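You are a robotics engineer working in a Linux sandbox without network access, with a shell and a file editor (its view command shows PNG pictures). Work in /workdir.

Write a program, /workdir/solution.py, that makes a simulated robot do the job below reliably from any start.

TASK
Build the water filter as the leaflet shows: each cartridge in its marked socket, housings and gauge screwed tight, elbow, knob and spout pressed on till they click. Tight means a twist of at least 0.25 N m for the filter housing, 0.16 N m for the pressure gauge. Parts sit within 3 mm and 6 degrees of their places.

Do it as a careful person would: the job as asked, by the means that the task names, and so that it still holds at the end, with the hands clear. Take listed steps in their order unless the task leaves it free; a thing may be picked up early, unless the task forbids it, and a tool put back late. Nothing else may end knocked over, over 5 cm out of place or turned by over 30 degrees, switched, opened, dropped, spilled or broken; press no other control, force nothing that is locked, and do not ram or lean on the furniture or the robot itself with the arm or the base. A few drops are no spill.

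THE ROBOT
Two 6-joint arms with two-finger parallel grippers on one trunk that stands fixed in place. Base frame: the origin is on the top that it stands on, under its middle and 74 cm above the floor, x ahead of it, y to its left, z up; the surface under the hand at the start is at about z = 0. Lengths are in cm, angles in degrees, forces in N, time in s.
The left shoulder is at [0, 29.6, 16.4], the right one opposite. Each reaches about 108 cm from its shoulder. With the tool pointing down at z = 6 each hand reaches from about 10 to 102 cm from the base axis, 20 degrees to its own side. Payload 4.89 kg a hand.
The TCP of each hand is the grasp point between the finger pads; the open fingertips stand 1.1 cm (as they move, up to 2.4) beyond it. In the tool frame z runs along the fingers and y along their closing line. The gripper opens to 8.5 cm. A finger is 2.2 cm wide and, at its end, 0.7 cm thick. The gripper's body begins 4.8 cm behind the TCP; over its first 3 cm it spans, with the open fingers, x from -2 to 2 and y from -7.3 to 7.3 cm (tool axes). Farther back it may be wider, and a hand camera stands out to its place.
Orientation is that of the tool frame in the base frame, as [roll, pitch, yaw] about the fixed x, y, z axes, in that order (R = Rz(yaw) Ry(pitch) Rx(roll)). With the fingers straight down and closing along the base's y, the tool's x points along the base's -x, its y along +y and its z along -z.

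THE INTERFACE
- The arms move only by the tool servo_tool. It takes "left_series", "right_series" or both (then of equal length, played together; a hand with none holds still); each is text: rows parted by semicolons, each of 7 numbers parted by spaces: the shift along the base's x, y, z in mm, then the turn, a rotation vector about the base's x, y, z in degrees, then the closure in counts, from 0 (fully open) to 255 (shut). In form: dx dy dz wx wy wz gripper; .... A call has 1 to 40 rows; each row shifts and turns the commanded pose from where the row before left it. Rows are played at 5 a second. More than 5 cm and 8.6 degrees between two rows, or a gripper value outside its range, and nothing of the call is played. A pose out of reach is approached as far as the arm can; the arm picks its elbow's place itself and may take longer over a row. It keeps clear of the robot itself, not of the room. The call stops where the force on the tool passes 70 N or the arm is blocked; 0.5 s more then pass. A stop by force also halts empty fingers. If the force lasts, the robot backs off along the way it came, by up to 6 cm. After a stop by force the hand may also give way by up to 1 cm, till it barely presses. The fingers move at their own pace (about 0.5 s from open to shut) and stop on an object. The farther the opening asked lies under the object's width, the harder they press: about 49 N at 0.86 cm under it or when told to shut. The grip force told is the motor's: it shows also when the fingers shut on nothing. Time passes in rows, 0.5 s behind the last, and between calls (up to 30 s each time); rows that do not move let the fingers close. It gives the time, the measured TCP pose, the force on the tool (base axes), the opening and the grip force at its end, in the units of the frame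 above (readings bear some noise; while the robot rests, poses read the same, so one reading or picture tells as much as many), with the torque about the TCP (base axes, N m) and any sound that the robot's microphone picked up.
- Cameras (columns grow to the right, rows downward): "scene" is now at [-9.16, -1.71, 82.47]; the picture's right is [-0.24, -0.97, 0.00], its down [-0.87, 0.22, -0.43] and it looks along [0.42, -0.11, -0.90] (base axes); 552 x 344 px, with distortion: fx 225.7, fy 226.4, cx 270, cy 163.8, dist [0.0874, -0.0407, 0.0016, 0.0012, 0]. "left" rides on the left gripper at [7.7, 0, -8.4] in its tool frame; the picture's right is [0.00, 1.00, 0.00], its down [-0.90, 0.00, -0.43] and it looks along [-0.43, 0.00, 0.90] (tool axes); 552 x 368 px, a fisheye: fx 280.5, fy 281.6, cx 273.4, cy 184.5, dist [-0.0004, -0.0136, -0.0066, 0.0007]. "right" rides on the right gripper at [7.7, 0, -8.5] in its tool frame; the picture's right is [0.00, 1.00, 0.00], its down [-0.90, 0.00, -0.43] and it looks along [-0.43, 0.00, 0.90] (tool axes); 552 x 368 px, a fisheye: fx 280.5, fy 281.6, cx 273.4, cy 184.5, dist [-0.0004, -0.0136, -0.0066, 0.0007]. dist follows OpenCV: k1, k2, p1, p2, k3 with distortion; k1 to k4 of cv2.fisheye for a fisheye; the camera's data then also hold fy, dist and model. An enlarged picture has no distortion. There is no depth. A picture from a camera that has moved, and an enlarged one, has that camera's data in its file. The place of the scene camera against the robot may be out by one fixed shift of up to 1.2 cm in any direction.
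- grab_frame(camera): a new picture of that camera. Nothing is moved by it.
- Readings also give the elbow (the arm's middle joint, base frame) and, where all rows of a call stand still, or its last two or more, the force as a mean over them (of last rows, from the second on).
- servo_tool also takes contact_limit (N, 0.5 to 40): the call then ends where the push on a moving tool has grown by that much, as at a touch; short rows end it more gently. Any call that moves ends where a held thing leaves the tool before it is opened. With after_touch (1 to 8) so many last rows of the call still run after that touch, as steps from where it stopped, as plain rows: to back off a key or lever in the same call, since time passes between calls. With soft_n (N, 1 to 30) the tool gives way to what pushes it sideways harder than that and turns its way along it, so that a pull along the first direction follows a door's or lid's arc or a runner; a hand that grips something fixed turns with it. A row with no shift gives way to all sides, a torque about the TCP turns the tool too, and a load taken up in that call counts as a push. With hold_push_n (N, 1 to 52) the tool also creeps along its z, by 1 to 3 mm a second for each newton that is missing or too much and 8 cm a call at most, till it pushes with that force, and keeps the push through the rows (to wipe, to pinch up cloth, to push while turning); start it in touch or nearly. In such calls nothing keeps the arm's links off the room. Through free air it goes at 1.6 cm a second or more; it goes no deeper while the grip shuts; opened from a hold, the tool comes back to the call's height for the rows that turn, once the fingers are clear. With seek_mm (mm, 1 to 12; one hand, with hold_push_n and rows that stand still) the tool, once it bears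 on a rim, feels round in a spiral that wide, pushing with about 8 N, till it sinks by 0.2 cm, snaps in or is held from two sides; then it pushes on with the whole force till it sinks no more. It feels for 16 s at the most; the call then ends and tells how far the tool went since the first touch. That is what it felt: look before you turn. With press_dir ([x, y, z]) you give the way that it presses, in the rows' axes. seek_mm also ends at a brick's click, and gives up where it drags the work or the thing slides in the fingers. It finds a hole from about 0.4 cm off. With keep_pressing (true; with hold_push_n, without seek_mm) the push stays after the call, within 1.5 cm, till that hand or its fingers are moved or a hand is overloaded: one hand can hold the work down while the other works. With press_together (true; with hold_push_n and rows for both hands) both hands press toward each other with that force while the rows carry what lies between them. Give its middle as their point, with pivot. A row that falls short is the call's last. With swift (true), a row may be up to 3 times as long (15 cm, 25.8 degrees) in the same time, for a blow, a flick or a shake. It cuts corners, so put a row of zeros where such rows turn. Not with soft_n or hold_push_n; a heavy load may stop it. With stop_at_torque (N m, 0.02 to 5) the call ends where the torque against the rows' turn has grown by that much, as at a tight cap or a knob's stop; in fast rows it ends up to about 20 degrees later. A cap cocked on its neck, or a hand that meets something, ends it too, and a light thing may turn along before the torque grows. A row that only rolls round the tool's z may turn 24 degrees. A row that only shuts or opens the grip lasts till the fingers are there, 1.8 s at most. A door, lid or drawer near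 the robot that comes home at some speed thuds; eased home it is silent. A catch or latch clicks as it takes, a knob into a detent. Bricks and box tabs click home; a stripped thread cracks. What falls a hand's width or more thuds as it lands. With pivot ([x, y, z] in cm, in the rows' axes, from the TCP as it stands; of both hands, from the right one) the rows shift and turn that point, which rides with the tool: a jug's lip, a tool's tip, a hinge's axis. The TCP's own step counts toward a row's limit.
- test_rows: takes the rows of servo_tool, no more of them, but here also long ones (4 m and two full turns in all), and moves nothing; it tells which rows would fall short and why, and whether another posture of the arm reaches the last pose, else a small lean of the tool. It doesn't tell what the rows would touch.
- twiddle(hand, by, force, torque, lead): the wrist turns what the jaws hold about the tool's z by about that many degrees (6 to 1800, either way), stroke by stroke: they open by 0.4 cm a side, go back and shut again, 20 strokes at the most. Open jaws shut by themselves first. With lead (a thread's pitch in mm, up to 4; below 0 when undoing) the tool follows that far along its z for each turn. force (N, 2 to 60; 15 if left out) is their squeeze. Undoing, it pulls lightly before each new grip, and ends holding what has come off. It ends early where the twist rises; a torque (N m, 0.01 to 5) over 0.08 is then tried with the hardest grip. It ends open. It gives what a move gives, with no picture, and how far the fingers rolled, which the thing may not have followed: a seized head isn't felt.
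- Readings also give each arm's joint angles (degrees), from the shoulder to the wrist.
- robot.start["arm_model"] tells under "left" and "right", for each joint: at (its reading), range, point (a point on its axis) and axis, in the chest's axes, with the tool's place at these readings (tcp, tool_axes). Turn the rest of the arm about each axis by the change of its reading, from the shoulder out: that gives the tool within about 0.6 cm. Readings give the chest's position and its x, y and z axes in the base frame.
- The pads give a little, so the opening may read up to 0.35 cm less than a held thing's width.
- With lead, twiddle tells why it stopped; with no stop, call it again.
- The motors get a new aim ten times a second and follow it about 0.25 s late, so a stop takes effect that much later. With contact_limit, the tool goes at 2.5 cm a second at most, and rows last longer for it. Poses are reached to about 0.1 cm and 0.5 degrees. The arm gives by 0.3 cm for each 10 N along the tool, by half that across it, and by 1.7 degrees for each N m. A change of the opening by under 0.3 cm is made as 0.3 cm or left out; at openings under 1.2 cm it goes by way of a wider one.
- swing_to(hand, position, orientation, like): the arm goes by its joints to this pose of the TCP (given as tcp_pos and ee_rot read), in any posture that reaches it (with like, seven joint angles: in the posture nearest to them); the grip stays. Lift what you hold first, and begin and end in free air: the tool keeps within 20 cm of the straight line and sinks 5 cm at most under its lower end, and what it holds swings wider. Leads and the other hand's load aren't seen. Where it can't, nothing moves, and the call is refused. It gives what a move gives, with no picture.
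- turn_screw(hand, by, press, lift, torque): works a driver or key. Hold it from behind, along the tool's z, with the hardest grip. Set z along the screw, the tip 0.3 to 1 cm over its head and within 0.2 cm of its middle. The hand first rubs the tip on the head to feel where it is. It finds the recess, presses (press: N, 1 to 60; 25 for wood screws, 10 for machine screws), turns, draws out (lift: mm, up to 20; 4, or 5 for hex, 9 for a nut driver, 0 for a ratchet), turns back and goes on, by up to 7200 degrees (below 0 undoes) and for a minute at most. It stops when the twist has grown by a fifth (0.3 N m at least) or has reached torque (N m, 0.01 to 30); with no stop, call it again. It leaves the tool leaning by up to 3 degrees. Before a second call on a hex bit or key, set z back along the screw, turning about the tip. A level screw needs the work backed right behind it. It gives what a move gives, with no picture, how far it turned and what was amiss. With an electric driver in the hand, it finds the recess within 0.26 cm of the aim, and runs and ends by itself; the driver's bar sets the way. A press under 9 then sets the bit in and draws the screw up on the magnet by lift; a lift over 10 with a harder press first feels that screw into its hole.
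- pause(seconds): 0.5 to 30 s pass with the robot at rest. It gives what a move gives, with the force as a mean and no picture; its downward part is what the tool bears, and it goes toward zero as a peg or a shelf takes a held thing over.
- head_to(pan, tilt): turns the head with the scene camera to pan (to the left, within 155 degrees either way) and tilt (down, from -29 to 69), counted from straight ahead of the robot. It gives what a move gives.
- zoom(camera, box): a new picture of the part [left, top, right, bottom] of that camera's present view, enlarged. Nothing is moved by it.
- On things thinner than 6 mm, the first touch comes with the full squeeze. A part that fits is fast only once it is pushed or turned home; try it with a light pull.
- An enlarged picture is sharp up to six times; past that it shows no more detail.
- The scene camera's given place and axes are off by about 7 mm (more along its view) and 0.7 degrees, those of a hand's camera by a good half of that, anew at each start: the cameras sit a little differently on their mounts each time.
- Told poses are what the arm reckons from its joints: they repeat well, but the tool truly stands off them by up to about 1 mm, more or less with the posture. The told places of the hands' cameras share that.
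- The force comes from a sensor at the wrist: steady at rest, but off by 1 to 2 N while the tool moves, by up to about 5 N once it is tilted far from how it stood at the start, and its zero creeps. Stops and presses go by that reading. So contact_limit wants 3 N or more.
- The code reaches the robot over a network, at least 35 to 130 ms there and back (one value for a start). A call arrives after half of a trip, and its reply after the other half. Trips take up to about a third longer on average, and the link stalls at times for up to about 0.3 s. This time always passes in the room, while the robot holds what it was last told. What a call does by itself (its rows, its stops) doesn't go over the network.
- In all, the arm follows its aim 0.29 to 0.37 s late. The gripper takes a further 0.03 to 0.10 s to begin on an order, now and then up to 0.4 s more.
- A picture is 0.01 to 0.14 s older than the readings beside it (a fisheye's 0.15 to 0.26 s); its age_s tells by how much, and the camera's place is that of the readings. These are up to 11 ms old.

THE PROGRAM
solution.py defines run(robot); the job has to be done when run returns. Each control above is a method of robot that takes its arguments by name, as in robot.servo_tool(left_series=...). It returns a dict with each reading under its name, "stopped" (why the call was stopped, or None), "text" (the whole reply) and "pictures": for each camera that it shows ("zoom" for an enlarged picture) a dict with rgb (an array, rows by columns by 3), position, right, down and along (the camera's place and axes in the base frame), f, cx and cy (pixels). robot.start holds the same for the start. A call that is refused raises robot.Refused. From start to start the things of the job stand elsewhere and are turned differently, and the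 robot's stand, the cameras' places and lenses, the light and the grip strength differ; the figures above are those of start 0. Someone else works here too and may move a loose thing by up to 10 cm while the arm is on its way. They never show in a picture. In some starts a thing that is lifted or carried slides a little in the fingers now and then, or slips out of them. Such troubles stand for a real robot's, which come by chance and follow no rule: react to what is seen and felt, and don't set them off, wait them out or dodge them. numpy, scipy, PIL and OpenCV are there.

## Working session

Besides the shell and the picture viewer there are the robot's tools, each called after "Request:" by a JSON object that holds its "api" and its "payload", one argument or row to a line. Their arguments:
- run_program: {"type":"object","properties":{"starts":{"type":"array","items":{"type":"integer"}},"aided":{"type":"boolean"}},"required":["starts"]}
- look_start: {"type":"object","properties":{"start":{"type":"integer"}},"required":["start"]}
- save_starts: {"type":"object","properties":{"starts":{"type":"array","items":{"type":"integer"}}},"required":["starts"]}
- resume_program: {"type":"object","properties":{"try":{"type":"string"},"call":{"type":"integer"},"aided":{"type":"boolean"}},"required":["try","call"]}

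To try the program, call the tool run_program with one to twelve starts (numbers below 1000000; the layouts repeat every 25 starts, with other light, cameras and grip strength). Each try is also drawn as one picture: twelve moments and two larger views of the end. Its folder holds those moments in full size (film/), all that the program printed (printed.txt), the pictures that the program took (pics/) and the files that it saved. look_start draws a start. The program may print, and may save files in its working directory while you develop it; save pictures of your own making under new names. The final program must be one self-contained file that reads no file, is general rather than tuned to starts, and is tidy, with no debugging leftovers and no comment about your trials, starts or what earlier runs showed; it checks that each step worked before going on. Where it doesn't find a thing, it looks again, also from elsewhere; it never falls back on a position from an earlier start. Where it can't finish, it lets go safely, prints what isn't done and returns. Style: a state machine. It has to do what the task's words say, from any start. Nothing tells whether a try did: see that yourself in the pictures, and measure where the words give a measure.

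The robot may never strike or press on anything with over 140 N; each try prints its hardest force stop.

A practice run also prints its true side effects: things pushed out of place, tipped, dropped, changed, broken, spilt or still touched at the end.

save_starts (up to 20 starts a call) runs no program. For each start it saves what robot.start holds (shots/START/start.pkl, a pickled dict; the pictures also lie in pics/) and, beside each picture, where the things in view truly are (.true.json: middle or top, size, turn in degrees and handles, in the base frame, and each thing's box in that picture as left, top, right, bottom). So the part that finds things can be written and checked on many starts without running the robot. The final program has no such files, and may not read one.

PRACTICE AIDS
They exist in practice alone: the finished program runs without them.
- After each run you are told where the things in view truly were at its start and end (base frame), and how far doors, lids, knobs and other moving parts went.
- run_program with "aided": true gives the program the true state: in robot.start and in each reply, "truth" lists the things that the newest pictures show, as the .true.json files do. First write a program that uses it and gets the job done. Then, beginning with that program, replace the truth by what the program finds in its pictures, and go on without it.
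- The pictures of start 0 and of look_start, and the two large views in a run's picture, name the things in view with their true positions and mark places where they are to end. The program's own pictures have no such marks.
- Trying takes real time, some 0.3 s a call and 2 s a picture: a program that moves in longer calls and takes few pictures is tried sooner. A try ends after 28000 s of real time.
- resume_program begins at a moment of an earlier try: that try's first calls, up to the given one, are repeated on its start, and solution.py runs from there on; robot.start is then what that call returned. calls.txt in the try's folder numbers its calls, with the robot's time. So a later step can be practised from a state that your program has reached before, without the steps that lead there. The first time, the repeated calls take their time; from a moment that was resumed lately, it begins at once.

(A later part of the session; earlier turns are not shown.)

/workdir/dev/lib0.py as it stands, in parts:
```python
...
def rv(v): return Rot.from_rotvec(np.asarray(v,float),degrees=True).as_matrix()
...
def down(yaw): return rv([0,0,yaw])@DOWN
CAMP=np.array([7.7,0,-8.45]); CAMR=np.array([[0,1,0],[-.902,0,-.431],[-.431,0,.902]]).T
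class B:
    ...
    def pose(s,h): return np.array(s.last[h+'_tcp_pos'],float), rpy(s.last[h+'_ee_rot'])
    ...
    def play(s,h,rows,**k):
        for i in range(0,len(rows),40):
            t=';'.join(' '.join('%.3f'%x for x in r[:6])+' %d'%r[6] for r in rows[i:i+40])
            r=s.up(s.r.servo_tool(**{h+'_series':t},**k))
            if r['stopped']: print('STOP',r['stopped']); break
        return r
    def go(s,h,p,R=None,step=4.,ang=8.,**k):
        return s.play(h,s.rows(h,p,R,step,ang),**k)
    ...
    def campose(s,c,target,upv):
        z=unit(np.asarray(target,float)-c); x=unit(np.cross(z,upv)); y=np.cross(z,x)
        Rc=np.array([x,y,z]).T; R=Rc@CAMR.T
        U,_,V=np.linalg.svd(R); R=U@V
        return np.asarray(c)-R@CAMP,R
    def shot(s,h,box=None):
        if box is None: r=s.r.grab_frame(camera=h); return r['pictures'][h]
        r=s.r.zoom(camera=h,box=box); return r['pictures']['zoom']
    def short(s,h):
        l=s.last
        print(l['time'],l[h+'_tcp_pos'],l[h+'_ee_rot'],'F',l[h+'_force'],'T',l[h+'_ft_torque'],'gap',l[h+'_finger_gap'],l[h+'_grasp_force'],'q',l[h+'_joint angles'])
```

Request:
{"api": "run_program", "payload": {
  "starts": [2],
  "aided": true
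}}

```text
start 2: the program ran to its end; ended at 7 s after 18 calls; force stops 0; side effects: none; picture: runs/005_start2/film.png
truly, at the start (base frame, cm): filter base middle [26.1, 1.3, 2.7], turned 5.0 degrees; rubber gasket middle [23.8, 31.3, 1.8], turned -65.0 degrees; sediment cartridge middle [17.6, 47.0, 5.0], turned 127.0 degrees; rubber gasket middle [27.4, 23.6, 1.8], turned -65.0 degrees; carbon cartridge middle [-0.5, 31.9, 5.0], turned -18.0 degrees; rubber gasket middle [31.0, 15.8, 1.8], turned -65.0 degrees; mineral cartridge middle [46.4, 32.6, 5.0], turned -152.0 degrees; mesh strainer middle [27.3, -44.0, 1.3], turned 137.0 degrees; filter housing middle [38.5, -49.8, 2.9], turned 8.0 degrees; filter housing middle [32.3, -23.1, 2.9], turned 164.0 degrees; filter housing middle [47.0, -31.0, 2.9], turned -88.0 degrees; inlet elbow middle [45.1, -1.8, 0.9], turned -140.0 degrees; pressure gauge middle [14.1, -27.7, 1.5], turned -118.0 degrees; tap knob middle [9.6, -11.7, 1.4], turned -63.0 degrees; swan-neck spout middle [2.1, -27.9, 0.7], turned 12.0 degrees
truly, at the end (base frame, cm): filter base middle [26.1, 1.3, 2.7], turned 5.0 degrees; rubber gasket middle [23.8, 31.3, 1.8], turned -65.0 degrees; sediment cartridge middle [17.6, 47.0, 5.0], turned 127.0 degrees; rubber gasket middle [27.4, 23.6, 1.8], turned -65.0 degrees; rubber gasket middle [31.0, 15.8, 1.8], turned -65.0 degrees; mineral cartridge middle [46.4, 32.6, 5.0], turned -152.0 degrees; mesh strainer middle [27.3, -44.0, 1.3], turned 137.0 degrees; filter housing middle [38.5, -49.8, 2.9], turned 8.0 degrees; filter housing middle [32.3, -23.1, 2.9], turned 164.0 degrees; filter housing middle [47.0, -31.0, 2.9], turned -88.0 degrees; inlet elbow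 middle [45.1, -1.8, 0.9], turned -140.0 degrees; pressure gauge middle [14.1, -27.7, 1.5], turned -118.0 degrees; tap knob middle [9.6, -11.7, 1.4], turned -63.0 degrees; swan-neck spout middle [2.1, -27.9, 0.7], turned 12.0 degrees; water filter leaflet middle [63.3, -0.8, 13.3], turned -84.0 degrees
ot_top_z': [0.0, 10.0]}, {'name': 'rubber gasket', 'centre': [27.4, 23.6, 1.8], 'size': [5.9, 5.9, 0.5], 'yaw': -65.0, 'tilt': 0, 'foot_top_z': [1.5, 2.0]}, {'name': 'carbon cartridge', 'centre': [-0.5, 31.9, 5.0], 'size': [3.6, 3.6, 10.0], 'yaw': -18.0, 'tilt': 0, 'foot_top_z': [0.0, 10.0]}, {'name': 'rubber gasket', 'centre': [31.0, 15.8, 1.8], 'size': [5.9, 5.9, 0.5], 'yaw': -65.0, 'tilt': 0, 'foot_top_z': [1.5, 2.0]}, {'name': 'mineral cartridge', 'centre': [46.4, 32.6, 5.0], 'size': [3.6, 3.6, 10.0], 'yaw': -152.0, 'tilt': 0, 'foot_top_z': [0.0, 10.0]}, {'name': 'mesh strainer', 'centre': [27.3, -44.0, 1.3], 'size': [1.2, 1.2, 2.6], 'yaw': 137.0, 'tilt': 0, 'foot_top_z': [0.0, 2.6]}, {'name': 'filter housing', 'centre': [38.5, -49.8, 2.9], 'size': [5.9, 5.9, 10.7], 'yaw': 8.0, 'tilt': 90, 'foot_top_z': [-0.1, 5.9]}, {'name': 'filter housing', 'centre': [32.3, -23.1, 2.9], 'size': [5.9, 5.9, 10.7], 'yaw': 164.0, 'tilt': 90, 'foot_top_z': [-0.1, 5.9]}, {'name': 'filter housing', 'centre': [47.0, -31.0, 2.9], 'size': [5.9, 5.9, 10.7], 'yaw': -88.0, 'tilt': 90, 'foot_top_z': [-0.1, 5.9]}, {'name': 'inlet elbow', 'centre': [45.1, -1.8, 0.9], 'size': [3.6, 2.0, 3.0], 'yaw': -140.0, 'tilt': 90, 'foot_top_z': [-0.3, 2.1]}, {'name': 'pressure gauge', 'centre': [14.1, -27.7, 1.5], 'size': [3.8, 3.8, 3.0], 'yaw': -118.0, 'tilt': 0, 'foot_top_z': [0.0, 3.0]}, {'name': 'tap knob', 'centre': [9.6, -11.7, 1.4], 'size': [2.8, 2.8, 2.8], 'yaw': -63.0, 'tilt': 0, 'foot_top_z': [0.0, 2.8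]}, {'name': 'swan-neck spout', 'centre': [2.1, -27.9, 0.7], 'size': [5.9, 1.8, 9.9], 'yaw': 12.0, 'tilt': 94, 'foot_top_z': [-0.6, 2.0]}]
[50.46475829 -1.19501859 30.46862727] [-180.           24.30723009 -175.60129465]
time: 5.8
left_tcp_pos: [61.77, 48.46, 27.17]
left_ee_rot: [-180.0, -0.1, 179.9]
left_force: [0.1, 0.0, 0.1]
left_ft_torque: [0.0, 0.01, 0.0]
left_finger_gap: 8.53
left_grasp_force: 0.0
left_joint angles: [-20.4, 8.1, 0.0, 92.3, 100.4, 90.0, -20.5]
left_elbow: [11.9, 43.39, 58.49]
right_tcp_pos: [50.45, -1.1, 30.56]
right_ee_rot: [-180.0, 24.5, -175.6]
right_force: [0.5, 0.4, -1.6]
right_ft_torque: [-0.05, -0.07, -0.04]
right_finger_gap: 8.53
right_grasp_force: 0.1
right_joint angles: [34.7, 5.3, 0.0, 99.2, 125.9, 102.1, 28.0]
right_elbow: [8.8, -39.2, 58.68]
right joints allow a turn about the tool's z of: [140.0, -200.0]
chest position: [-0.01, -0.0, 16.39]
chest axes: [[1.0, 0.0001, 0.0], [-0.0001, 1.0, 0.0], [0.0, 0.0, 1.0]]
head pan, tilt: [0.1, 45.1]
dict_keys([])
```

```bash
cd /workdir; cat > dev/mont.py <<'E'
import cv2,numpy as np,sys,glob
# mont.py run cols scale ids...
run=sys.argv[1]; cols=int(sys.argv[2]); sc=float(sys.argv[3])
d=glob.glob(f'/workdir/runs/{int(run):03d}_*')[0]
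ids=[]
for a in sys.argv[4:]:
    if '-' in a:
        x,y=a.split('-'); ids+=list(range(int(x),int(y)+1))
    else: ids.append(int(a))
ims=[]
for i in ids:
    for f in sorted(glob.glob(f'{d}/pics/{i:03d}_*.png')):
        im=cv2.imread(f); c=np.zeros((368,552,3),np.uint8)
        s=min(368/im.shape[0],552/im.shape[1],1)
        if s<1: im=cv2.resize(im,None,fx=s,fy=s,interpolation=cv2.INTER_AREA)
        c[:im.shape[0],:im.shape[1]]=im[:368,:552]
        cv2.putText(c,str(i),(3,15),0,.5,(0,255,255),1); ims.append(c)
while len(ims)%cols: ims.append(ims[0]*0)
m=np.vstack([np.hstack(ims[i:i+cols]) for i in range(0,len(ims),cols)])
cv2.imwrite('/tmp/m.png',cv2.resize(m,None,fx=sc,fy=sc,interpolation=cv2.INTER_CUBIC if sc>1 else cv2.INTER_AREA))
E
python3 dev/mont.py 5 2 1.5 2-7; cp /tmp/m.png /tmp/m1.png;  python3 dev/mont.py 5 3 1 9-18
```

```text
(no output)
```

View /tmp/m.png

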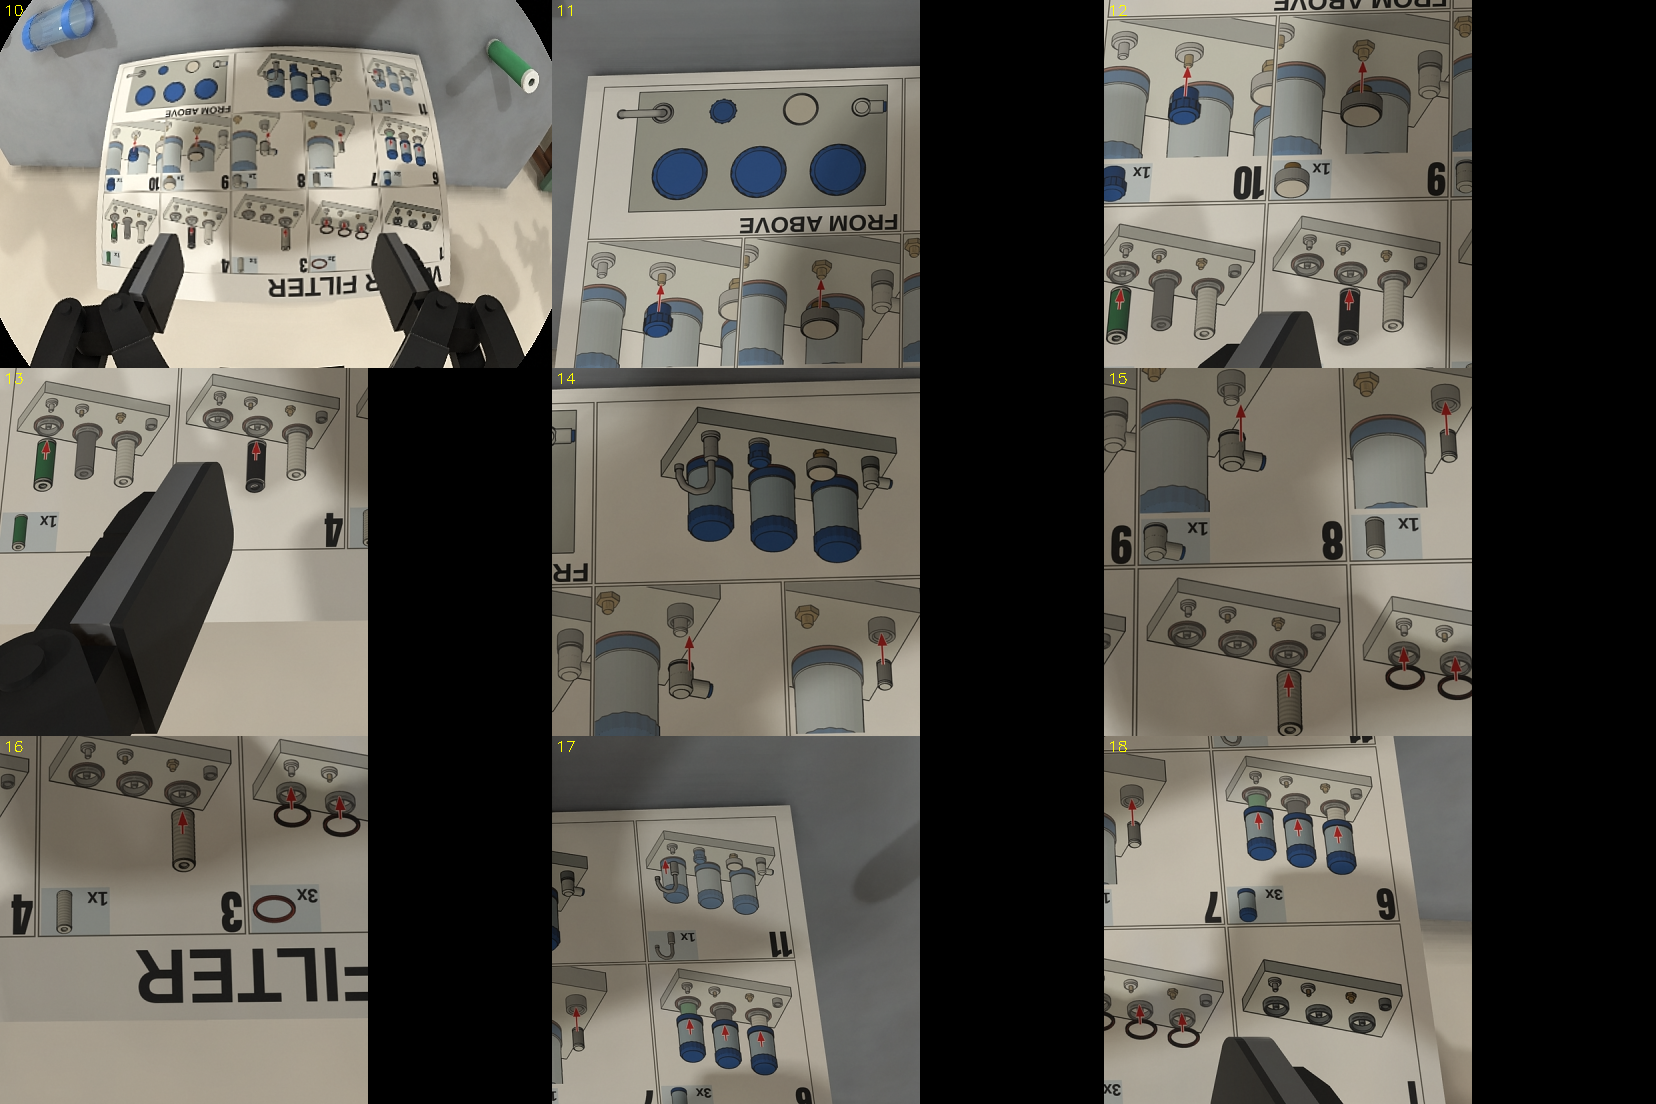

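```bash
cd /workdir; cat >> dev/lib0.py <<'E'
def project(pic,P):
    P=np.atleast_2d(np.asarray(P,float))-pic['position']
    X=np.c_[P@pic['right'],P@pic['down'],P@pic['along']]
    x,y=X[:,0]/X[:,2],X[:,1]/X[:,2]; fy=pic.get('fy',pic['f'])
    if pic.get('model')=='fisheye':
        r=np.hypot(X[:,0],X[:,1])+1e-12; t=np.arctan2(r,X[:,2]); k=pic['dist']
        td=t*(1+k[0]*t**2+k[1]*t**4+k[2]*t**6+k[3]*t**8); x,y=X[:,0]/r*td,X[:,1]/r*td
    elif pic.get('model')=='radial':
        k1,k2,p1,p2,k3=pic['dist']; r2=x*x+y*y; c=1+k1*r2+k2*r2*r2+k3*r2**3
        x,y=x*c+2*p1*x*y+p2*(r2+2*x*x),y*c+p1*(r2+2*y*y)+2*p2*x*y
    return np.c_[pic['f']*x+pic['cx'],fy*y+pic['cy']]
def campic(b,h):
    p,R=b.pose(h); s=b.r.start['pictures'][h]; Rc=R@CAMR
    d=dict(s); d.update(position=p+R@CAMP,right=Rc[:,0],down=Rc[:,1],along=Rc[:,2]); return d
def zoomat(b,h,P,size):
    c=campic(b,h); u=project(c,P)[0]; w=280*size/np.linalg.norm(np.asarray(P)-c['position'])/2
    box=[int(max(0,u[0]-w)),int(max(0,u[1]-w)),int(min(552,u[0]+w)),int(min(368,u[1]+w))]
    return b.shot(h,box)
def things(b,name): return [t for t in b.r.start['truth'] if name in t['name']]
E
cat > dev/e2.py <<'E'
def run(robot):
    b=B(robot)
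    h='right'
    def view(P,dist,elev,az,sizes):
        P=np.array(P,float)
        d=np.array([np.cos(np.radians(elev))*np.cos(np.radians(az)),np.cos(np.radians(elev))*np.sin(np.radians(az)),-np.sin(np.radians(elev))])
        c=P-d*dist
        upv=np.array([-np.cos(np.radians(az)),-np.sin(np.radians(az)),-0.001])
        p,R=b.campose(c,P,upv)
        b.go(h,p,R); b.short(h)
        for s in sizes:
            z=b.shot(h) if s is None else zoomat(b,h,P,s)
    base=things(b,'base')[0]; c=np.array(base['centre']); Rb=rv([0,0,base['yaw']])
    view(c,32,90,0,[None,32])
    for x in (-8,0,8):
        view(c+Rb@[x,0,0],24,90,0,[16])
    for x in (-8,0,8):
        view(c+Rb@[x,0,0],24,45,90,[16])
    for n in ('elbow','gauge','knob','strainer','spout'):
        t=things(b,n)[0]
        s=14 if n=='spout' else 6
        view(t['centre'],24,90,0,[s])
        view(t['centre'],24,50,0,[s])
    t=things(b,'housing')[1]
    view(t['centre'],28,90,0,[15]);view(t['centre'],28,45,0,[15])
E
cat dev/lib0.py dev/e2.py > solution.py; grep -A17 "== 22" /tmp/tab.txt
```

```text
== 22 [54.29, 14.04, 25.1] [61.32, -49.27, 32.2] [-13.0, 62.9] [-0.02, -0.0, 16.4]
   carbon cartridge [39.3, 17.9, 5.0] [3.6, 3.6, 10.0] 61.0 0 [0.0, 10.0] 
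   filter base [36.2, -5.7, 2.7] [27.0, 14.0, 5.3] -91.0 0 [0.0, 5.3] 
   filter housing [21.2, -6.5, 2.9] [5.9, 5.9, 10.7] 15.0 90 [-0.1, 5.9] 
   filter housing [39.3, -42.4, 2.9] [5.9, 5.9, 10.7] 64.0 90 [-0.1, 5.9] 
   filter housing [52.5, -37.6, 2.9] [5.9, 5.9, 10.7] 144.0 90 [-0.1, 5.9] 
   gasket rest [24.8, 21.8, 0.8] [24.0, 6.8, 1.5] -89.0 0 [0.0, 1.5] 
   mineral cartridge [48.2, 3.4, 5.0] [3.6, 3.6, 10.0] -73.0 0 [0.0, 10.0] 
   pressure gauge [32.8, -26.4, 1.5] [3.8, 3.8, 3.0] 135.0 0 [0.0, 3.0] 
   rubber gasket [24.7, 30.3, 1.8] [5.9, 5.9, 0.5] -89.0 0 [1.5, 2.0] 
   rubber gasket [24.8, 21.8, 1.8] [5.9, 5.9, 0.5] -89.0 0 [1.5, 2.0] 
   rubber gasket [24.9, 13.3, 1.8] [5.9, 5.9, 0.5] -89.0 0 [1.5, 2.0] 
   sediment cartridge [11.0, 0.8, 5.0] [3.6, 3.6, 10.0] 79.0 0 [0.0, 10.0] 
   swan-neck spout [25.5, -61.3, 0.7] [5.9, 1.8, 9.9] -110.0 94 [-0.6, 2.0] 
   tap knob [49.7, -18.8, 1.4] [2.8, 2.8, 2.8] -81.0 0 [0.0, 2.8] 
   water filter leaflet [65.4, -0.1, 13.3] [42.0, 19.3, 26.5] -84.0 0 [0.0, 26.5] 
== 23 [51.44, 33.9, 28.79] [54.83, -11.79, 28.53] [-3.5, 63.8] [0.01, 0.0, 16.4]
   carbon cartridge [28.8, 42.2, 5.0] [3.6, 3.6, 10.0] 90.0 0 [0.0, 10.0] 
```

Request:
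{"api": "run_program", "payload": {
  "starts": [20],
  "aided": true
}}

```text
start 20: the program ran to its end; ended at 38 s after 39 calls; force stops 0; side effects: none; picture: runs/006_start20/film.png
truly, at the start (base frame, cm): filter base middle [29.5, -6.9, 2.7], turned 5.0 degrees; rubber gasket middle [25.5, 32.9, 1.8], turned -70.0 degrees; sediment cartridge middle [43.0, 8.0, 5.0], turned 179.0 degrees; rubber gasket middle [28.4, 24.9, 1.8], turned -70.0 degrees; carbon cartridge middle [39.8, 24.8, 5.0], turned -118.0 degrees; rubber gasket middle [31.4, 17.0, 1.8], turned -70.0 degrees; mineral cartridge middle [12.5, 21.3, 5.0], turned -159.0 degrees; mesh strainer middle [48.2, -4.6, 1.3], turned 106.0 degrees; filter housing middle [11.8, -27.2, 2.9], turned -77.0 degrees; filter housing middle [25.0, -61.3, 2.9], turned -80.0 degrees; filter housing middle [55.9, -41.0, 2.9], turned -147.0 degrees; inlet elbow middle [50.3, -16.2, 0.9], turned 173.0 degrees; pressure gauge middle [41.3, -26.3, 1.5], turned -41.0 degrees; tap knob middle [42.3, -51.6, 1.4], turned 76.0 degrees; swan-neck spout middle [33.8, -36.8, 0.7], turned 150.0 degrees; water filter leaflet middle [68.1, -3.3, 13.3], turned -81.0 degrees
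truly, at the end (base frame, cm): filter base middle [29.5, -6.9, 2.7], turned 5.0 degrees; rubber gasket middle [25.5, 32.9, 1.8], turned -70.0 degrees; sediment cartridge middle [43.0, 8.0, 5.0], turned 179.0 degrees; rubber gasket middle [28.4, 24.9, 1.8], turned -70.0 degrees; carbon cartridge middle [39.8, 24.8, 5.0], turned -118.0 degrees; rubber gasket middle [31.4, 17.0, 1.8], turned -70.0 degrees; mineral cartridge middle [12.5, 21.3, 5.0], turned -159.0 degrees; mesh strainer middle [48.2, -4.6, 1.3], turned 106.0 degrees; filter housing middle [11.8, -27.2, 2.9], turned -77.0 degrees; filter housing middle [25.0, -61.3, 2.9], turned -80.0 degrees; filter housing middle [55.9, -41.0, 2.9], turned -147.0 degrees; inlet elbow middle [50.3, -16.2, 0.9], turned 173.0 degrees; pressure gauge middle [41.3, -26.3, 1.5], turned -41.0 degrees; tap knob middle [42.3, -51.6, 1.4], turned 76.0 degrees; swan-neck spout middle [33.8, -36.8, 0.7], turned 150.0 degrees; water filter leaflet middle [68.1, -3.3, 13.3], turned -81.0 degrees
, -0.4, 1.3] T [0.03, -0.02, 0.04] gap 8.52 0.1 q [28.0, 6.7, 0.0, 109.2, 93.0, 78.1, 26.0]
6.4 [40.77, -6.17, 15.77] [180.0, -25.6, -179.8] F [0.2, 0.0, 0.9] T [-0.02, -0.02, 0.08] gap 8.52 0.0 q [25.0, 15.2, 0.0, 98.7, 90.3, 79.5, 22.6]
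9.8 [21.46, -14.48, 14.12] [-179.8, 19.9, -89.7] F [-0.6, 1.2, -1.6] T [-0.1, -0.09, -0.04] gap 8.52 0.0 q [18.5, -37.0, 0.0, 148.9, 118.6, 71.2, -70.6]
11.2 [29.58, -13.73, 14.31] [179.6, 19.4, -90.4] F [-0.1, 1.5, -1.2] T [-0.17, -0.03, -0.01] gap 8.52 0.1 q [15.0, -21.9, 0.0, 141.8, 124.9, 71.2, -73.9]
12.3 [37.44, -13.18, 14.27] [-179.9, 19.2, -89.6] F [-1.3, 0.7, -0.8] T [-0.07, -0.19, -0.07] gap 8.52 0.2 q [12.8, -9.7, 0.0, 133.8, 128.4, 71.3, -76.8]
15.7 [53.53, -16.17, 13.99] [-179.6, -25.6, 179.5] F [0.5, 0.1, 0.9] T [-0.03, 0.03, 0.09] gap 8.52 0.0 q [11.9, 23.5, 0.0, 89.5, 87.9, 85.0, 11.2]
17.6 [44.38, -16.21, 13.05] [179.8, 14.6, 179.9] F [1.1, 0.3, -1.4] T [-0.04, 0.08, -0.06] gap 8.52 0.1 q [19.6, -1.4, 0.0, 130.6, 143.1, 94.7, 19.1]
19.6 [44.64, -26.31, 14.68] [179.9, -25.3, 180.0] F [0.5, 0.1, 0.8] T [-0.02, 0.04, 0.08] gap 8.52 0.0 q [2.6, 7.6, 0.0, 109.3, 91.6, 88.8, 2.4]
21.3 [35.45, -26.34, 13.53] [-179.9, 14.2, 180.0] F [-0.2, 0.3, -0.5] T [-0.04, -0.05, -0.06] gap 8.52 0.1 q [5.5, -25.6, 0.0, 146.6, 135.1, 91.5, 5.4]
23.5 [45.64, -51.57, 14.44] [179.9, -25.3, -179.9] F [0.0, 0.9, 1.1] T [-0.13, -0.02, 0.14] gap 8.52 0.1 q [-26.1, 7.1, 0.0, 110.8, 94.9, 100.8, -24.0]
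25.2 [36.42, -51.61, 13.57] [-179.8, 14.2, -179.9] F [0.1, 0.4, -1.1] T [-0.05, -0.05, -0.05] gap 8.52 0.1 q [-51.8, -32.2, 0.0, 147.7, 124.6, 79.0, -51.0]
28.7 [51.48, -4.57, 14.3] [-179.9, -25.6, 179.8] F [0.1, -0.1, 0.8] T [0.0, -0.02, 0.08] gap 8.52 0.1 q [22.3, 28.2, 0.0, 82.3, 86.5, 80.5, 20.5]
29.7 [50.9, -4.57, 14.3] [180.0, -23.1, 179.8] F [1.0, -0.1, 1.0] T [0.02, 0.08, 0.07] gap 8.52 0.0 q [22.8, 26.3, 0.0, 85.1, 89.9, 81.1, 21.3]
32.2 [37.09, -36.7, 13.71] [179.8, -25.2, -179.7] F [1.2, -0.1, 1.0] T [0.01, 0.11, 0.06] gap 8.52 0.0 q [-11.4, -5.2, 0.0, 124.1, 94.1, 94.8, -10.7]
34.0 [28.78, -36.85, 12.88] [-179.8, 10.7, 180.0] F [-0.1, 0.0, -0.5] T [0.01, -0.04, -0.02] gap 8.52 0.1 q [-28.7, -55.8, 0.0, 153.5, 107.2, 85.1, -28.3]
36.1 [28.31, -61.36, 19.91] [179.8, -25.6, 179.9] F [0.5, 0.5, 1.3] T [-0.08, 0.0, 0.11] gap 8.52 0.1 q [-51.3, -14.9, 0.0, 124.0, 92.2, 109.5, -48.2]
38.1 [17.79, -61.24, 17.8] [180.0, 11.0, 180.0] F [0.1, 0.0, -0.6] T [0.02, 0.0, -0.03] gap 8.52 0.0 q [-110.4, -52.3, 0.0, 142.5, 86.4, 79.6, -110.7]
```

```bash
cd /workdir; python3 - <<'E'
import re
s=open('dev/mont.py').read()
s=s.replace("c=np.zeros((368,552,3),np.uint8)","c=np.zeros((368,W,3),np.uint8)").replace("552/im.shape[1]","W/im.shape[1]").replace("im[:368,:552]","im[:368,:W]")
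s=s.replace("ims=[]\n","ims=[]\nW=max(cv2.imread(f).shape[1] for i in ids for f in glob.glob(f'{d}/pics/{i:03d}_*.png'))\n")
open('dev/mont.py','w').write(s)
E
ls runs/006_start20/pics/*.png | xargs -n1 basename | tr '\n' ' '; python3 dev/mont.py 6 3 1.4 3-15
```

```text
000_left.png 000_right.png 000_scene.png 002_right.png 003_zoom.png 005_zoom.png 008_zoom.png 010_zoom.png 012_zoom.png 015_zoom.png 017_zoom.png 019_zoom.png 022_zoom.png 024_zoom.png 026_zoom.png 029_zoom.png 031_zoom.png 034_zoom.png 036_zoom.png 038_zoom.png 041_zoom.png 043_zoom.png 045_zoom.png 
```

View /tmp/m.png

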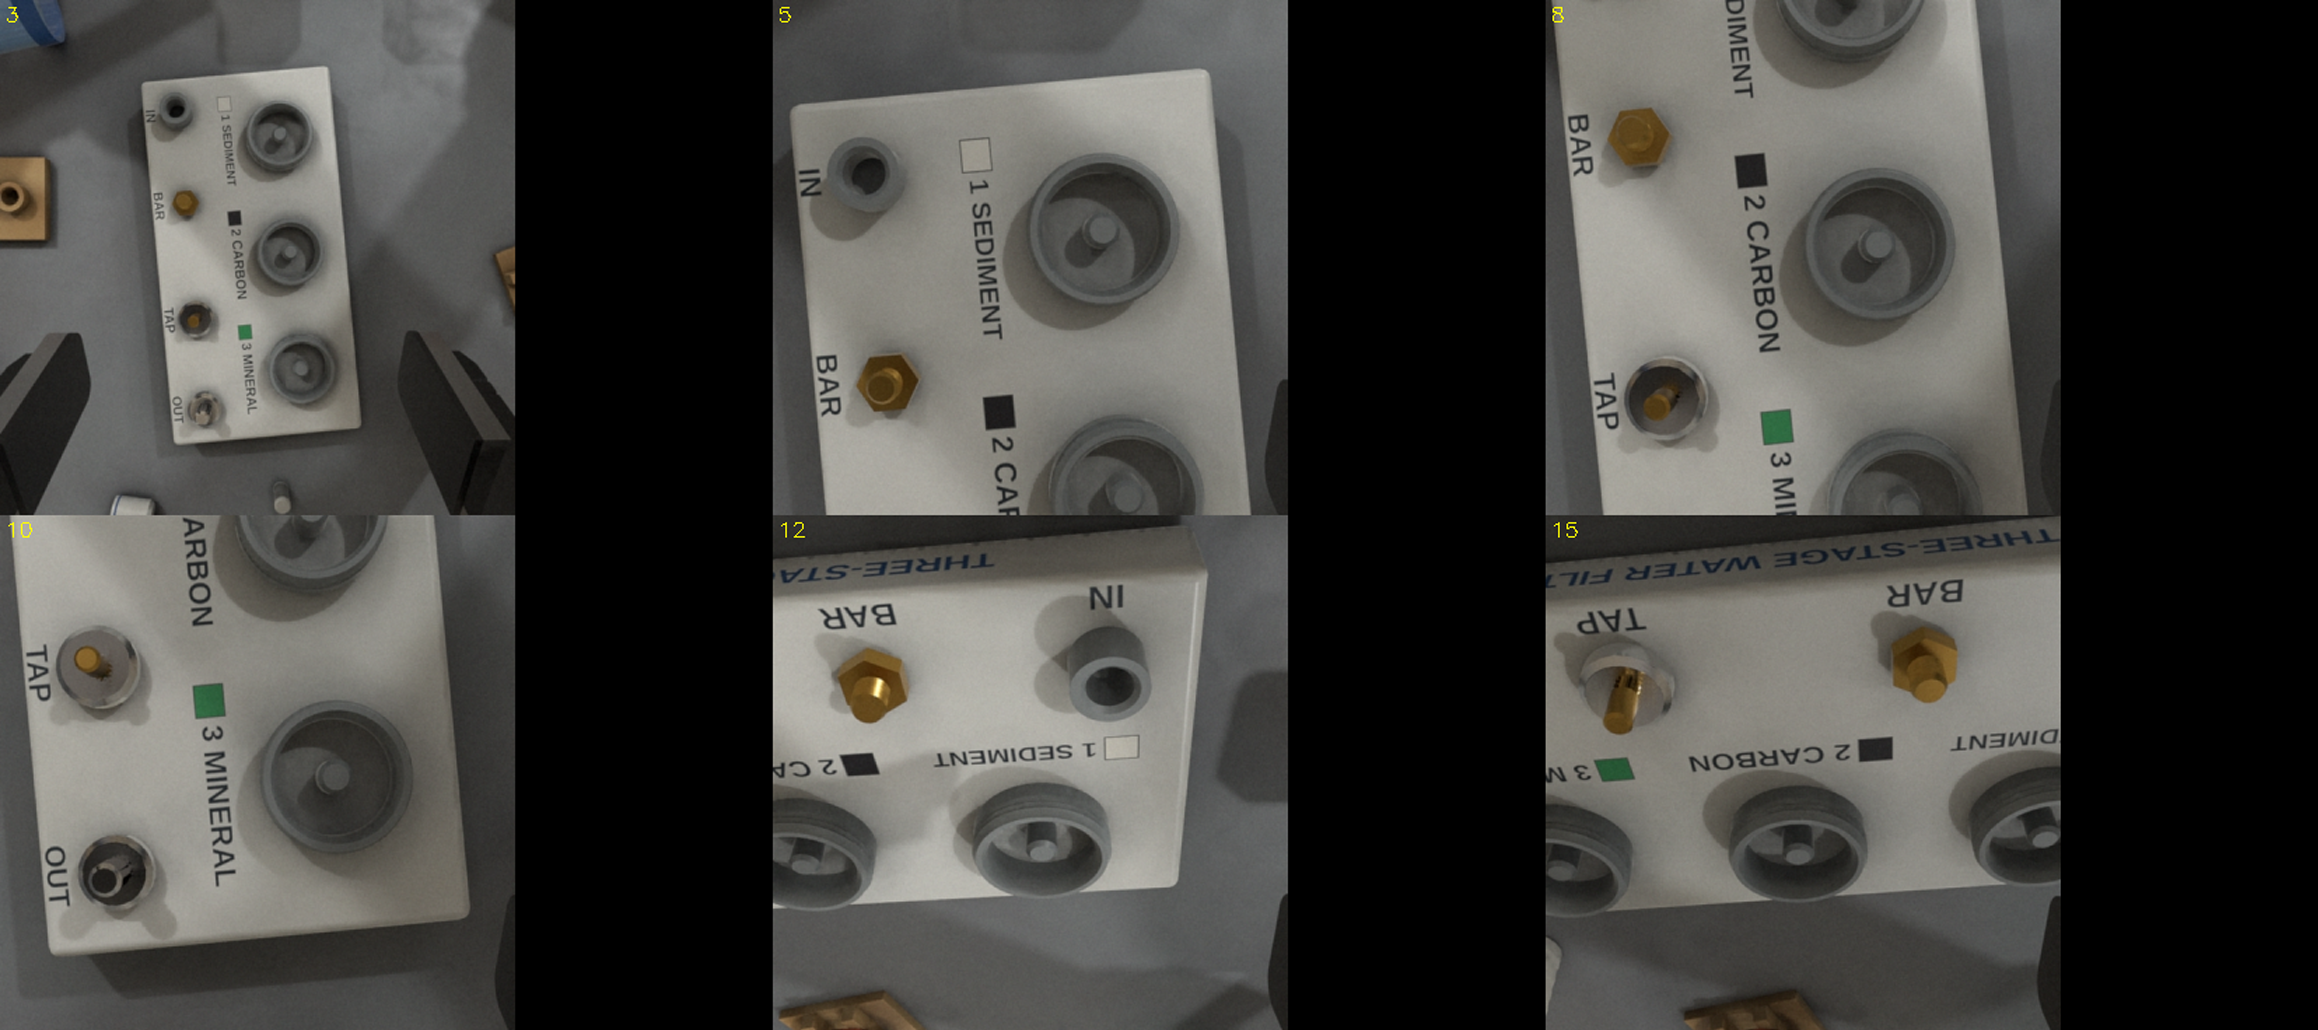

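```bash
cd /workdir; sed -i 's/^W=max.*/W=max(cv2.imread(f).shape[1] for i in ids for f in glob.glob(f"{d}\/pics\/{i:03d}_*.png"))/' dev/mont.py; python3 -c "
import cv2,glob
for f in sorted(glob.glob('runs/006_start20/pics/*zoom.png')): print(f[-12:],cv2.imread(f).shape, open(f[:-3]+'json').read()[-70:])"
cat > dev/mont.py <<'E'
import cv2,numpy as np,sys,glob
# mont.py run cols height ids...
run=sys.argv[1]; cols=int(sys.argv[2]); H=int(sys.argv[3])
d=glob.glob(f'/workdir/runs/{int(run):03d}_*')[0]
ids=[]
for a in sys.argv[4:]:
    if '-' in a:
        x,y=a.split('-'); ids+=list(range(int(x),int(y)+1))
    else: ids.append(int(a))
ims=[]
for i in ids:
    for f in sorted(glob.glob(f'{d}/pics/{i:03d}_*.png')):
        im=cv2.imread(f); s=H/im.shape[0]
        im=cv2.resize(im,(int(im.shape[1]*s),H),interpolation=cv2.INTER_AREA if s<1 else cv2.INTER_CUBIC)
        cv2.putText(im,str(i),(3,15),0,.5,(0,255,255),1); ims.append(im)
rows=[np.hstack(ims[i:i+cols]) for i in range(0,len(ims),cols)]
W=max(r.shape[1] for r in rows)
cv2.imwrite('/tmp/m.png',np.vstack([np.pad(r,((0,0),(0,W-r.shape[1]),(0,0))) for r in rows]))
E
python3 dev/mont.py 6 4 400 19-45
```

```text
003_zoom.png (552, 552, 3)  -0.0004, -1.0], "f": 457.0, "cx": 275.6, "cy": 277.0, "age_s": 0.196}
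005_zoom.png (552, 552, 3) , 0.0008, -1.0], "f": 765.4, "cx": 275.4, "cy": 277.3, "age_s": 0.184}
008_zoom.png (552, 552, 3) , 0.0011, -1.0], "f": 765.4, "cx": 278.7, "cy": 277.5, "age_s": 0.181}
010_zoom.png (552, 552, 3) , 0.0013, -1.0], "f": 765.4, "cx": 278.7, "cy": 277.5, "age_s": 0.192}
012_zoom.png (552, 552, 3) 0.7122, -0.702], "f": 759.9, "cx": 280.3, "cy": 277.3, "age_s": 0.206}
015_zoom.png (552, 552, 3) 0.7062, -0.708], "f": 764.4, "cx": 275.4, "cy": 278.9, "age_s": 0.204}
017_zoom.png (552, 552, 3) 0.7032, -0.711], "f": 769.5, "cx": 280.2, "cy": 274.2, "age_s": 0.191}
019_zoom.png (552, 552, 3) -0.0046, -1.0], "f": 2059.2, "cx": 278.7, "cy": 271.9, "age_s": 0.195}
022_zoom.png (552, 552, 3) 0035, -0.7655], "f": 2059.2, "cx": 278.7, "cy": 279.7, "age_s": 0.185}
024_zoom.png (552, 552, 3)  0.0021, -1.0], "f": 2059.2, "cx": 278.7, "cy": 287.0, "age_s": 0.208}
026_zoom.png (552, 552, 3) 0018, -0.7699], "f": 2059.2, "cx": 271.4, "cy": 271.9, "age_s": 0.197}
029_zoom.png (552, 552, 3) , 0.0016, -1.0], "f": 2059.2, "cx": 286.6, "cy": 287.0, "age_s": 0.21}
031_zoom.png (552, 552, 3) 0021, -0.7703], "f": 2059.2, "cx": 274.8, "cy": 275.8, "age_s": 0.209}
034_zoom.png (552, 552, 3)  0.0001, -1.0], "f": 2059.2, "cx": 278.7, "cy": 275.8, "age_s": 0.187}
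036_zoom.png (552, 552, 3) 0003, -0.9991], "f": 2059.2, "cx": 282.6, "cy": 275.8, "age_s": 0.204}
038_zoom.png (552, 552, 3) , 0.0024, -1.0], "f": 891.6, "cx": 282.6, "cy": 281.1, "age_s": 0.196}
041_zoom.png (552, 552, 3) .0026, -0.8083], "f": 876.7, "cx": 273.5, "cy": 272.3, "age_s": 0.185}
043_zoom.png (552, 552, 3) , 0.0031, -1.0], "f": 981.8, "cx": 277.5, "cy": 277.7, "age_s": 0.208}
045_zoom.png (552, 552, 3) 0.001, -0.8041], "f": 950.6, "cx": 281.2, "cy": 268.1, "age_s": 0.198}
```

View /tmp/m.png

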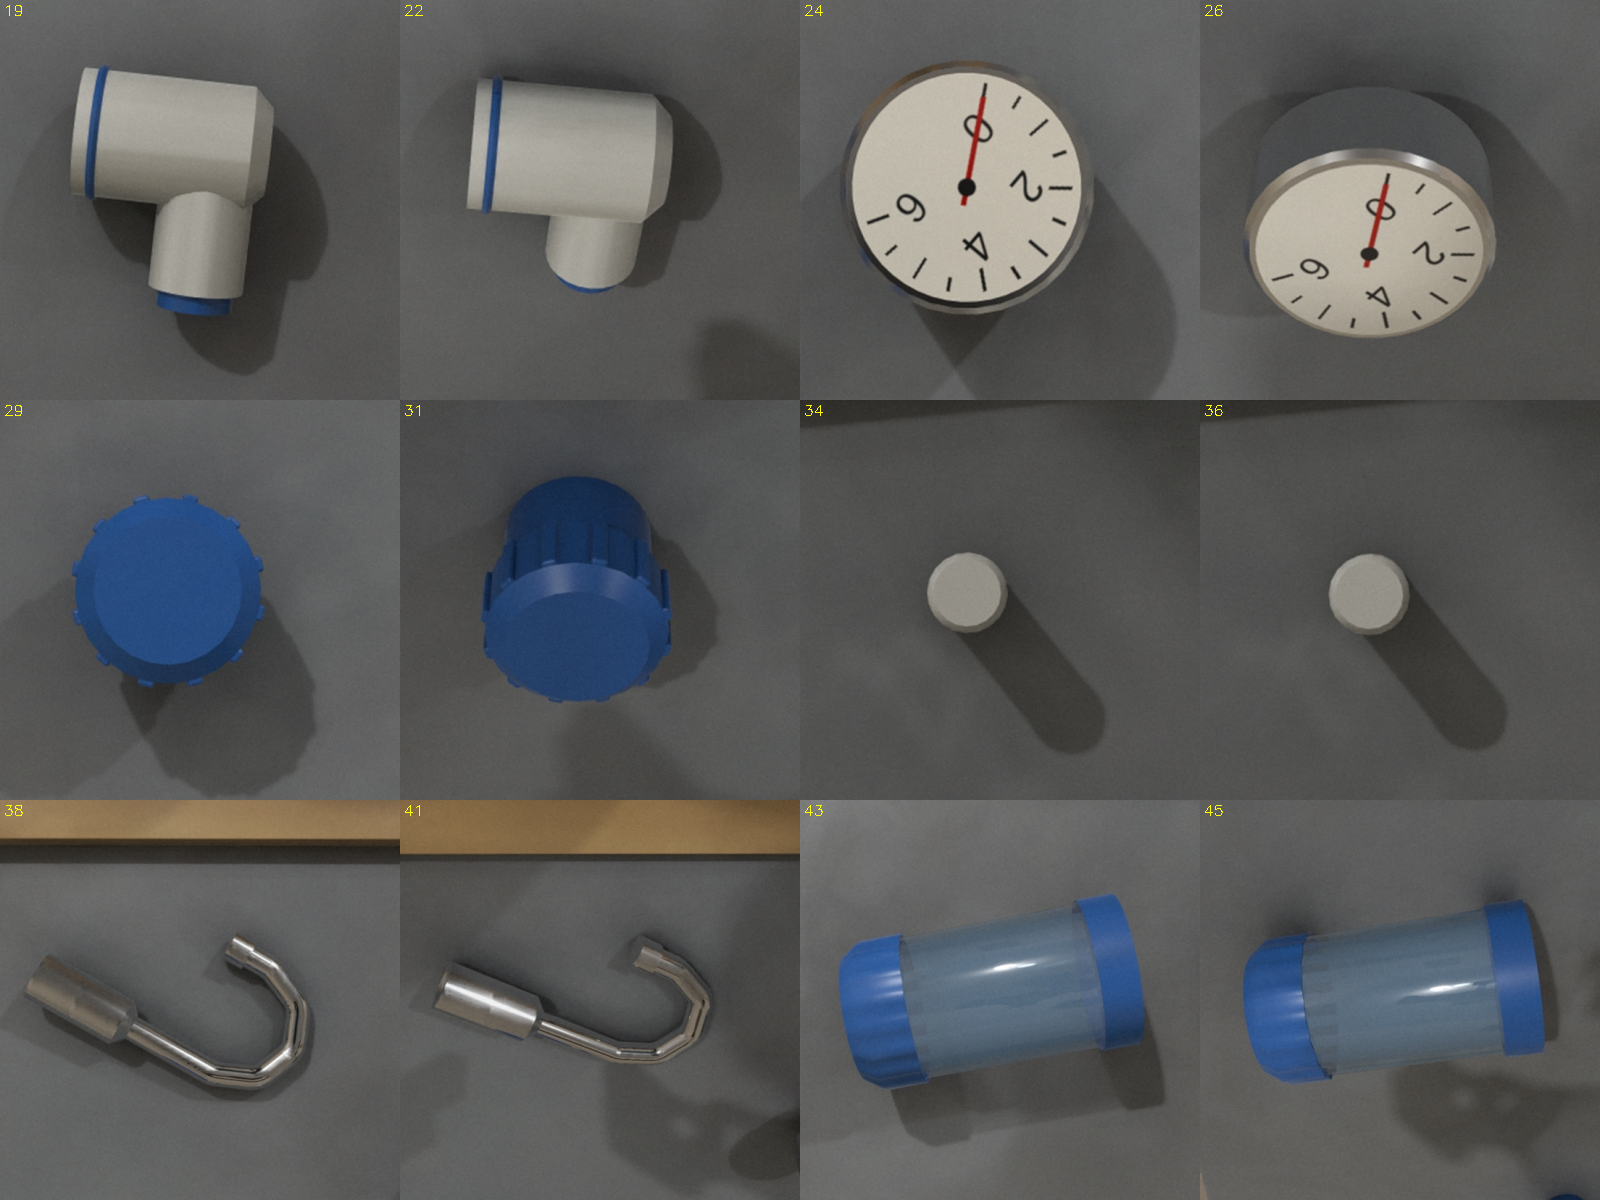

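```bash
cd /workdir; grep -n -i stop runs/006_start20/printed.txt; cat runs/006_start20/calls.txt | sed -n 24,34p; cat /tmp/tab.txt | grep -v -E "cartridge|housing|gasket \[|elbow|knob|spout|gauge|strainer|leaflet|base" | head -70
```

```text
24 23.5 s servo_tool
25 23.5 s zoom
26 25.2 s servo_tool
27 25.3 s zoom
28 28.7 s servo_tool
29 28.8 s zoom
30 29.7 s servo_tool
31 29.8 s zoom
32 32.2 s servo_tool
33 32.3 s zoom
34 34.0 s servo_tool
== 0 [55.96, 3.19, 30.74] [32.37, -75.96, 24.9] [-14.0, 64.2] [-0.01, -0.0, 16.41]
== 1 [65.33, 28.24, 27.21] [38.26, 6.8, 29.9] [6.6, 64.6] [0.01, 0.01, 16.4]
== 2 [61.77, 48.46, 27.17] [42.98, -59.64, 37.13] [0.1, 68.1] [-0.01, -0.0, 16.39]
== 3 [51.47, 22.35, 33.44] [52.85, -18.68, 32.24] [5.3, 66.1] [0.0, 0.01, 16.4]
== 4 [54.89, 11.8, 28.64] [59.01, -38.85, 26.74] [-0.9, 65.2] [0.0, -0.0, 16.4]
== 5 [50.39, 37.29, 33.38] [60.76, -17.95, 30.54] [6.6, 65.6] [0.01, -0.0, 16.39]
== 6 [59.85, 32.85, 30.43] [62.76, -19.58, 28.84] [-8.4, 58.3] [0.0, -0.0, 16.39]
== 7 [65.03, 31.13, 29.38] [52.56, -19.51, 30.02] [-10.7, 63.3] [-0.0, -0.0, 16.41]
== 8 [61.04, 18.96, 25.19] [57.64, -29.63, 34.54] [-15.8, 61.7] [0.01, -0.02, 16.39]
== 9 [62.39, 21.1, 30.11] [53.42, -41.28, 34.59] [-4.4, 61.1] [0.01, -0.01, 16.39]
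== 10 [47.45, 0.51, 28.8] [60.7, -51.09, 34.08] [-9.6, 66.0] [-0.03, -0.01, 16.41]
== 11 [63.97, 9.88, 29.12] [65.32, -28.21, 27.17] [-8.0, 66.3] [-0.0, -0.01, 16.4]
== 12 [64.02, 9.33, 26.91] [56.3, -49.5, 30.7] [-5.8, 65.1] [0.01, 0.01, 16.4]
== 13 [55.56, 7.65, 31.76] [65.34, -28.19, 27.17] [-2.6, 62.1] [0.01, -0.0, 16.4]
   gasket rest [32.4, 25.1, 0.8] [24.0, 6.8, 1.5] -99.0 0 [0.0, 1.5] 
== 14 [47.46, -2.34, 28.79] [28.79, -76.47, 33.41] [-35.7, 67.2] [-0.0, 0.01, 16.4]
== 15 [58.99, 12.8, 25.84] [46.3, -41.51, 30.47] [-8.3, 61.5] [-0.0, -0.02, 16.39]
== 16 [47.08, 30.59, 35.12] [59.66, -15.4, 30.0] [-4.4, 64.0] [-0.0, 0.02, 16.37]
== 17 [53.02, 42.99, 30.91] [47.36, -3.87, 29.53] [24.1, 64.6] [0.0, 0.02, 16.41]
   fittings board [25.0, -17.0, 1.2] [28.0, 6.4, 2.3] -90.0 0 [0.0, 2.3] 
== 18 [55.25, 9.67, 27.61] [54.72, -39.52, 30.46] [-12.4, 65.6] [-0.01, 0.02, 16.38]
== 19 [46.93, 30.61, 34.93] [53.65, -16.34, 28.17] [-2.6, 65.4] [0.01, 0.0, 16.38]
== 20 [55.73, 6.38, 31.06] [65.28, -28.23, 27.18] [-23.6, 58.5] [0.0, -0.01, 16.4]
== 21 [56.83, 22.58, 30.62] [61.86, -25.06, 33.51] [-13.6, 63.0] [0.0, 0.02, 16.41]
== 22 [54.29, 14.04, 25.1] [61.32, -49.27, 32.2] [-13.0, 62.9] [-0.02, -0.0, 16.4]
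   gasket rest [24.8, 21.8, 0.8] [24.0, 6.8, 1.5] -89.0 0 [0.0, 1.5] 
== 23 [51.44, 33.9, 28.79] [54.83, -11.79, 28.53] [-3.5, 63.8] [0.01, 0.0, 16.4]
   gasket rest [31.8, 25.5, 0.8] [24.0, 6.8, 1.5] -106.0 0 [0.0, 1.5] 
== 24 [24.75, 76.0, 28.18] [55.8, -5.99, 25.34] [6.7, 65.8] [-0.0, -0.01, 16.39]
```

```bash
cd /workdir; python3 - <<'E'
s=open('dev/lib0.py').read()
s=s.replace("            if r['stopped']: print('STOP',r['stopped']); break\n","""            extra=[l for l in r['text'].split('\\n') if not l.startswith(('time','left_','right_','chest','head','left joints','right joints'))]
            if extra: print('  >>',extra)
            if r['stopped']: print('STOP',r['stopped']); break
""")
s+='''
def view(b,h,P,dist,elev,az,sizes):
    P=np.array(P,float)
    d=np.array([np.cos(np.radians(elev))*np.cos(np.radians(az)),np.cos(np.radians(elev))*np.sin(np.radians(az)),-np.sin(np.radians(elev))])
    c=P-d*dist
    upv=np.array([-np.cos(np.radians(az)),-np.sin(np.radians(az)),-0.001])
    p,R=b.campose(c,P,upv)
    b.go(h,p,R); b.short(h)
    for s in sizes:
        z=b.shot(h) if s is None else zoomat(b,h,P,s)
'''
open('dev/lib0.py','w').write(s)
E
cat > dev/e2.py <<'E'
def run(robot):
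    b=B(robot)
    h='right'
    view(b,h,[48.2,-4.6,1.3],24,90,0,[])
    view(b,h,[48.2,-4.6,1.3],24,50,0,[6])
    view(b,h,[48.2,-4.6,1.3],24,45,90,[6])
    view(b,h,[41.3,-26.3,1.3],22,35,30,[6])
    view(b,h,[23,-35,1],30,90,0,[32])
    view(b,h,[23,-35,1],30,60,40,[32])
    b.go(h,[45,-40,30],down(0))
    h='left'
    view(b,h,[28.4,24.9,1.8],32,90,0,[28,9])
    view(b,h,[28.4,24.9,1.8],28,55,-60,[28,9])
    view(b,h,[43,8,6],28,80,-60,[12])
    view(b,h,[43,8,6],28,50,-60,[14])
    view(b,h,[39.8,24.8,6],28,80,-60,[12])
    view(b,h,[39.8,24.8,6],28,50,-60,[14])
E
cat dev/lib0.py dev/e2.py > solution.py
```

```text
(no output)
```

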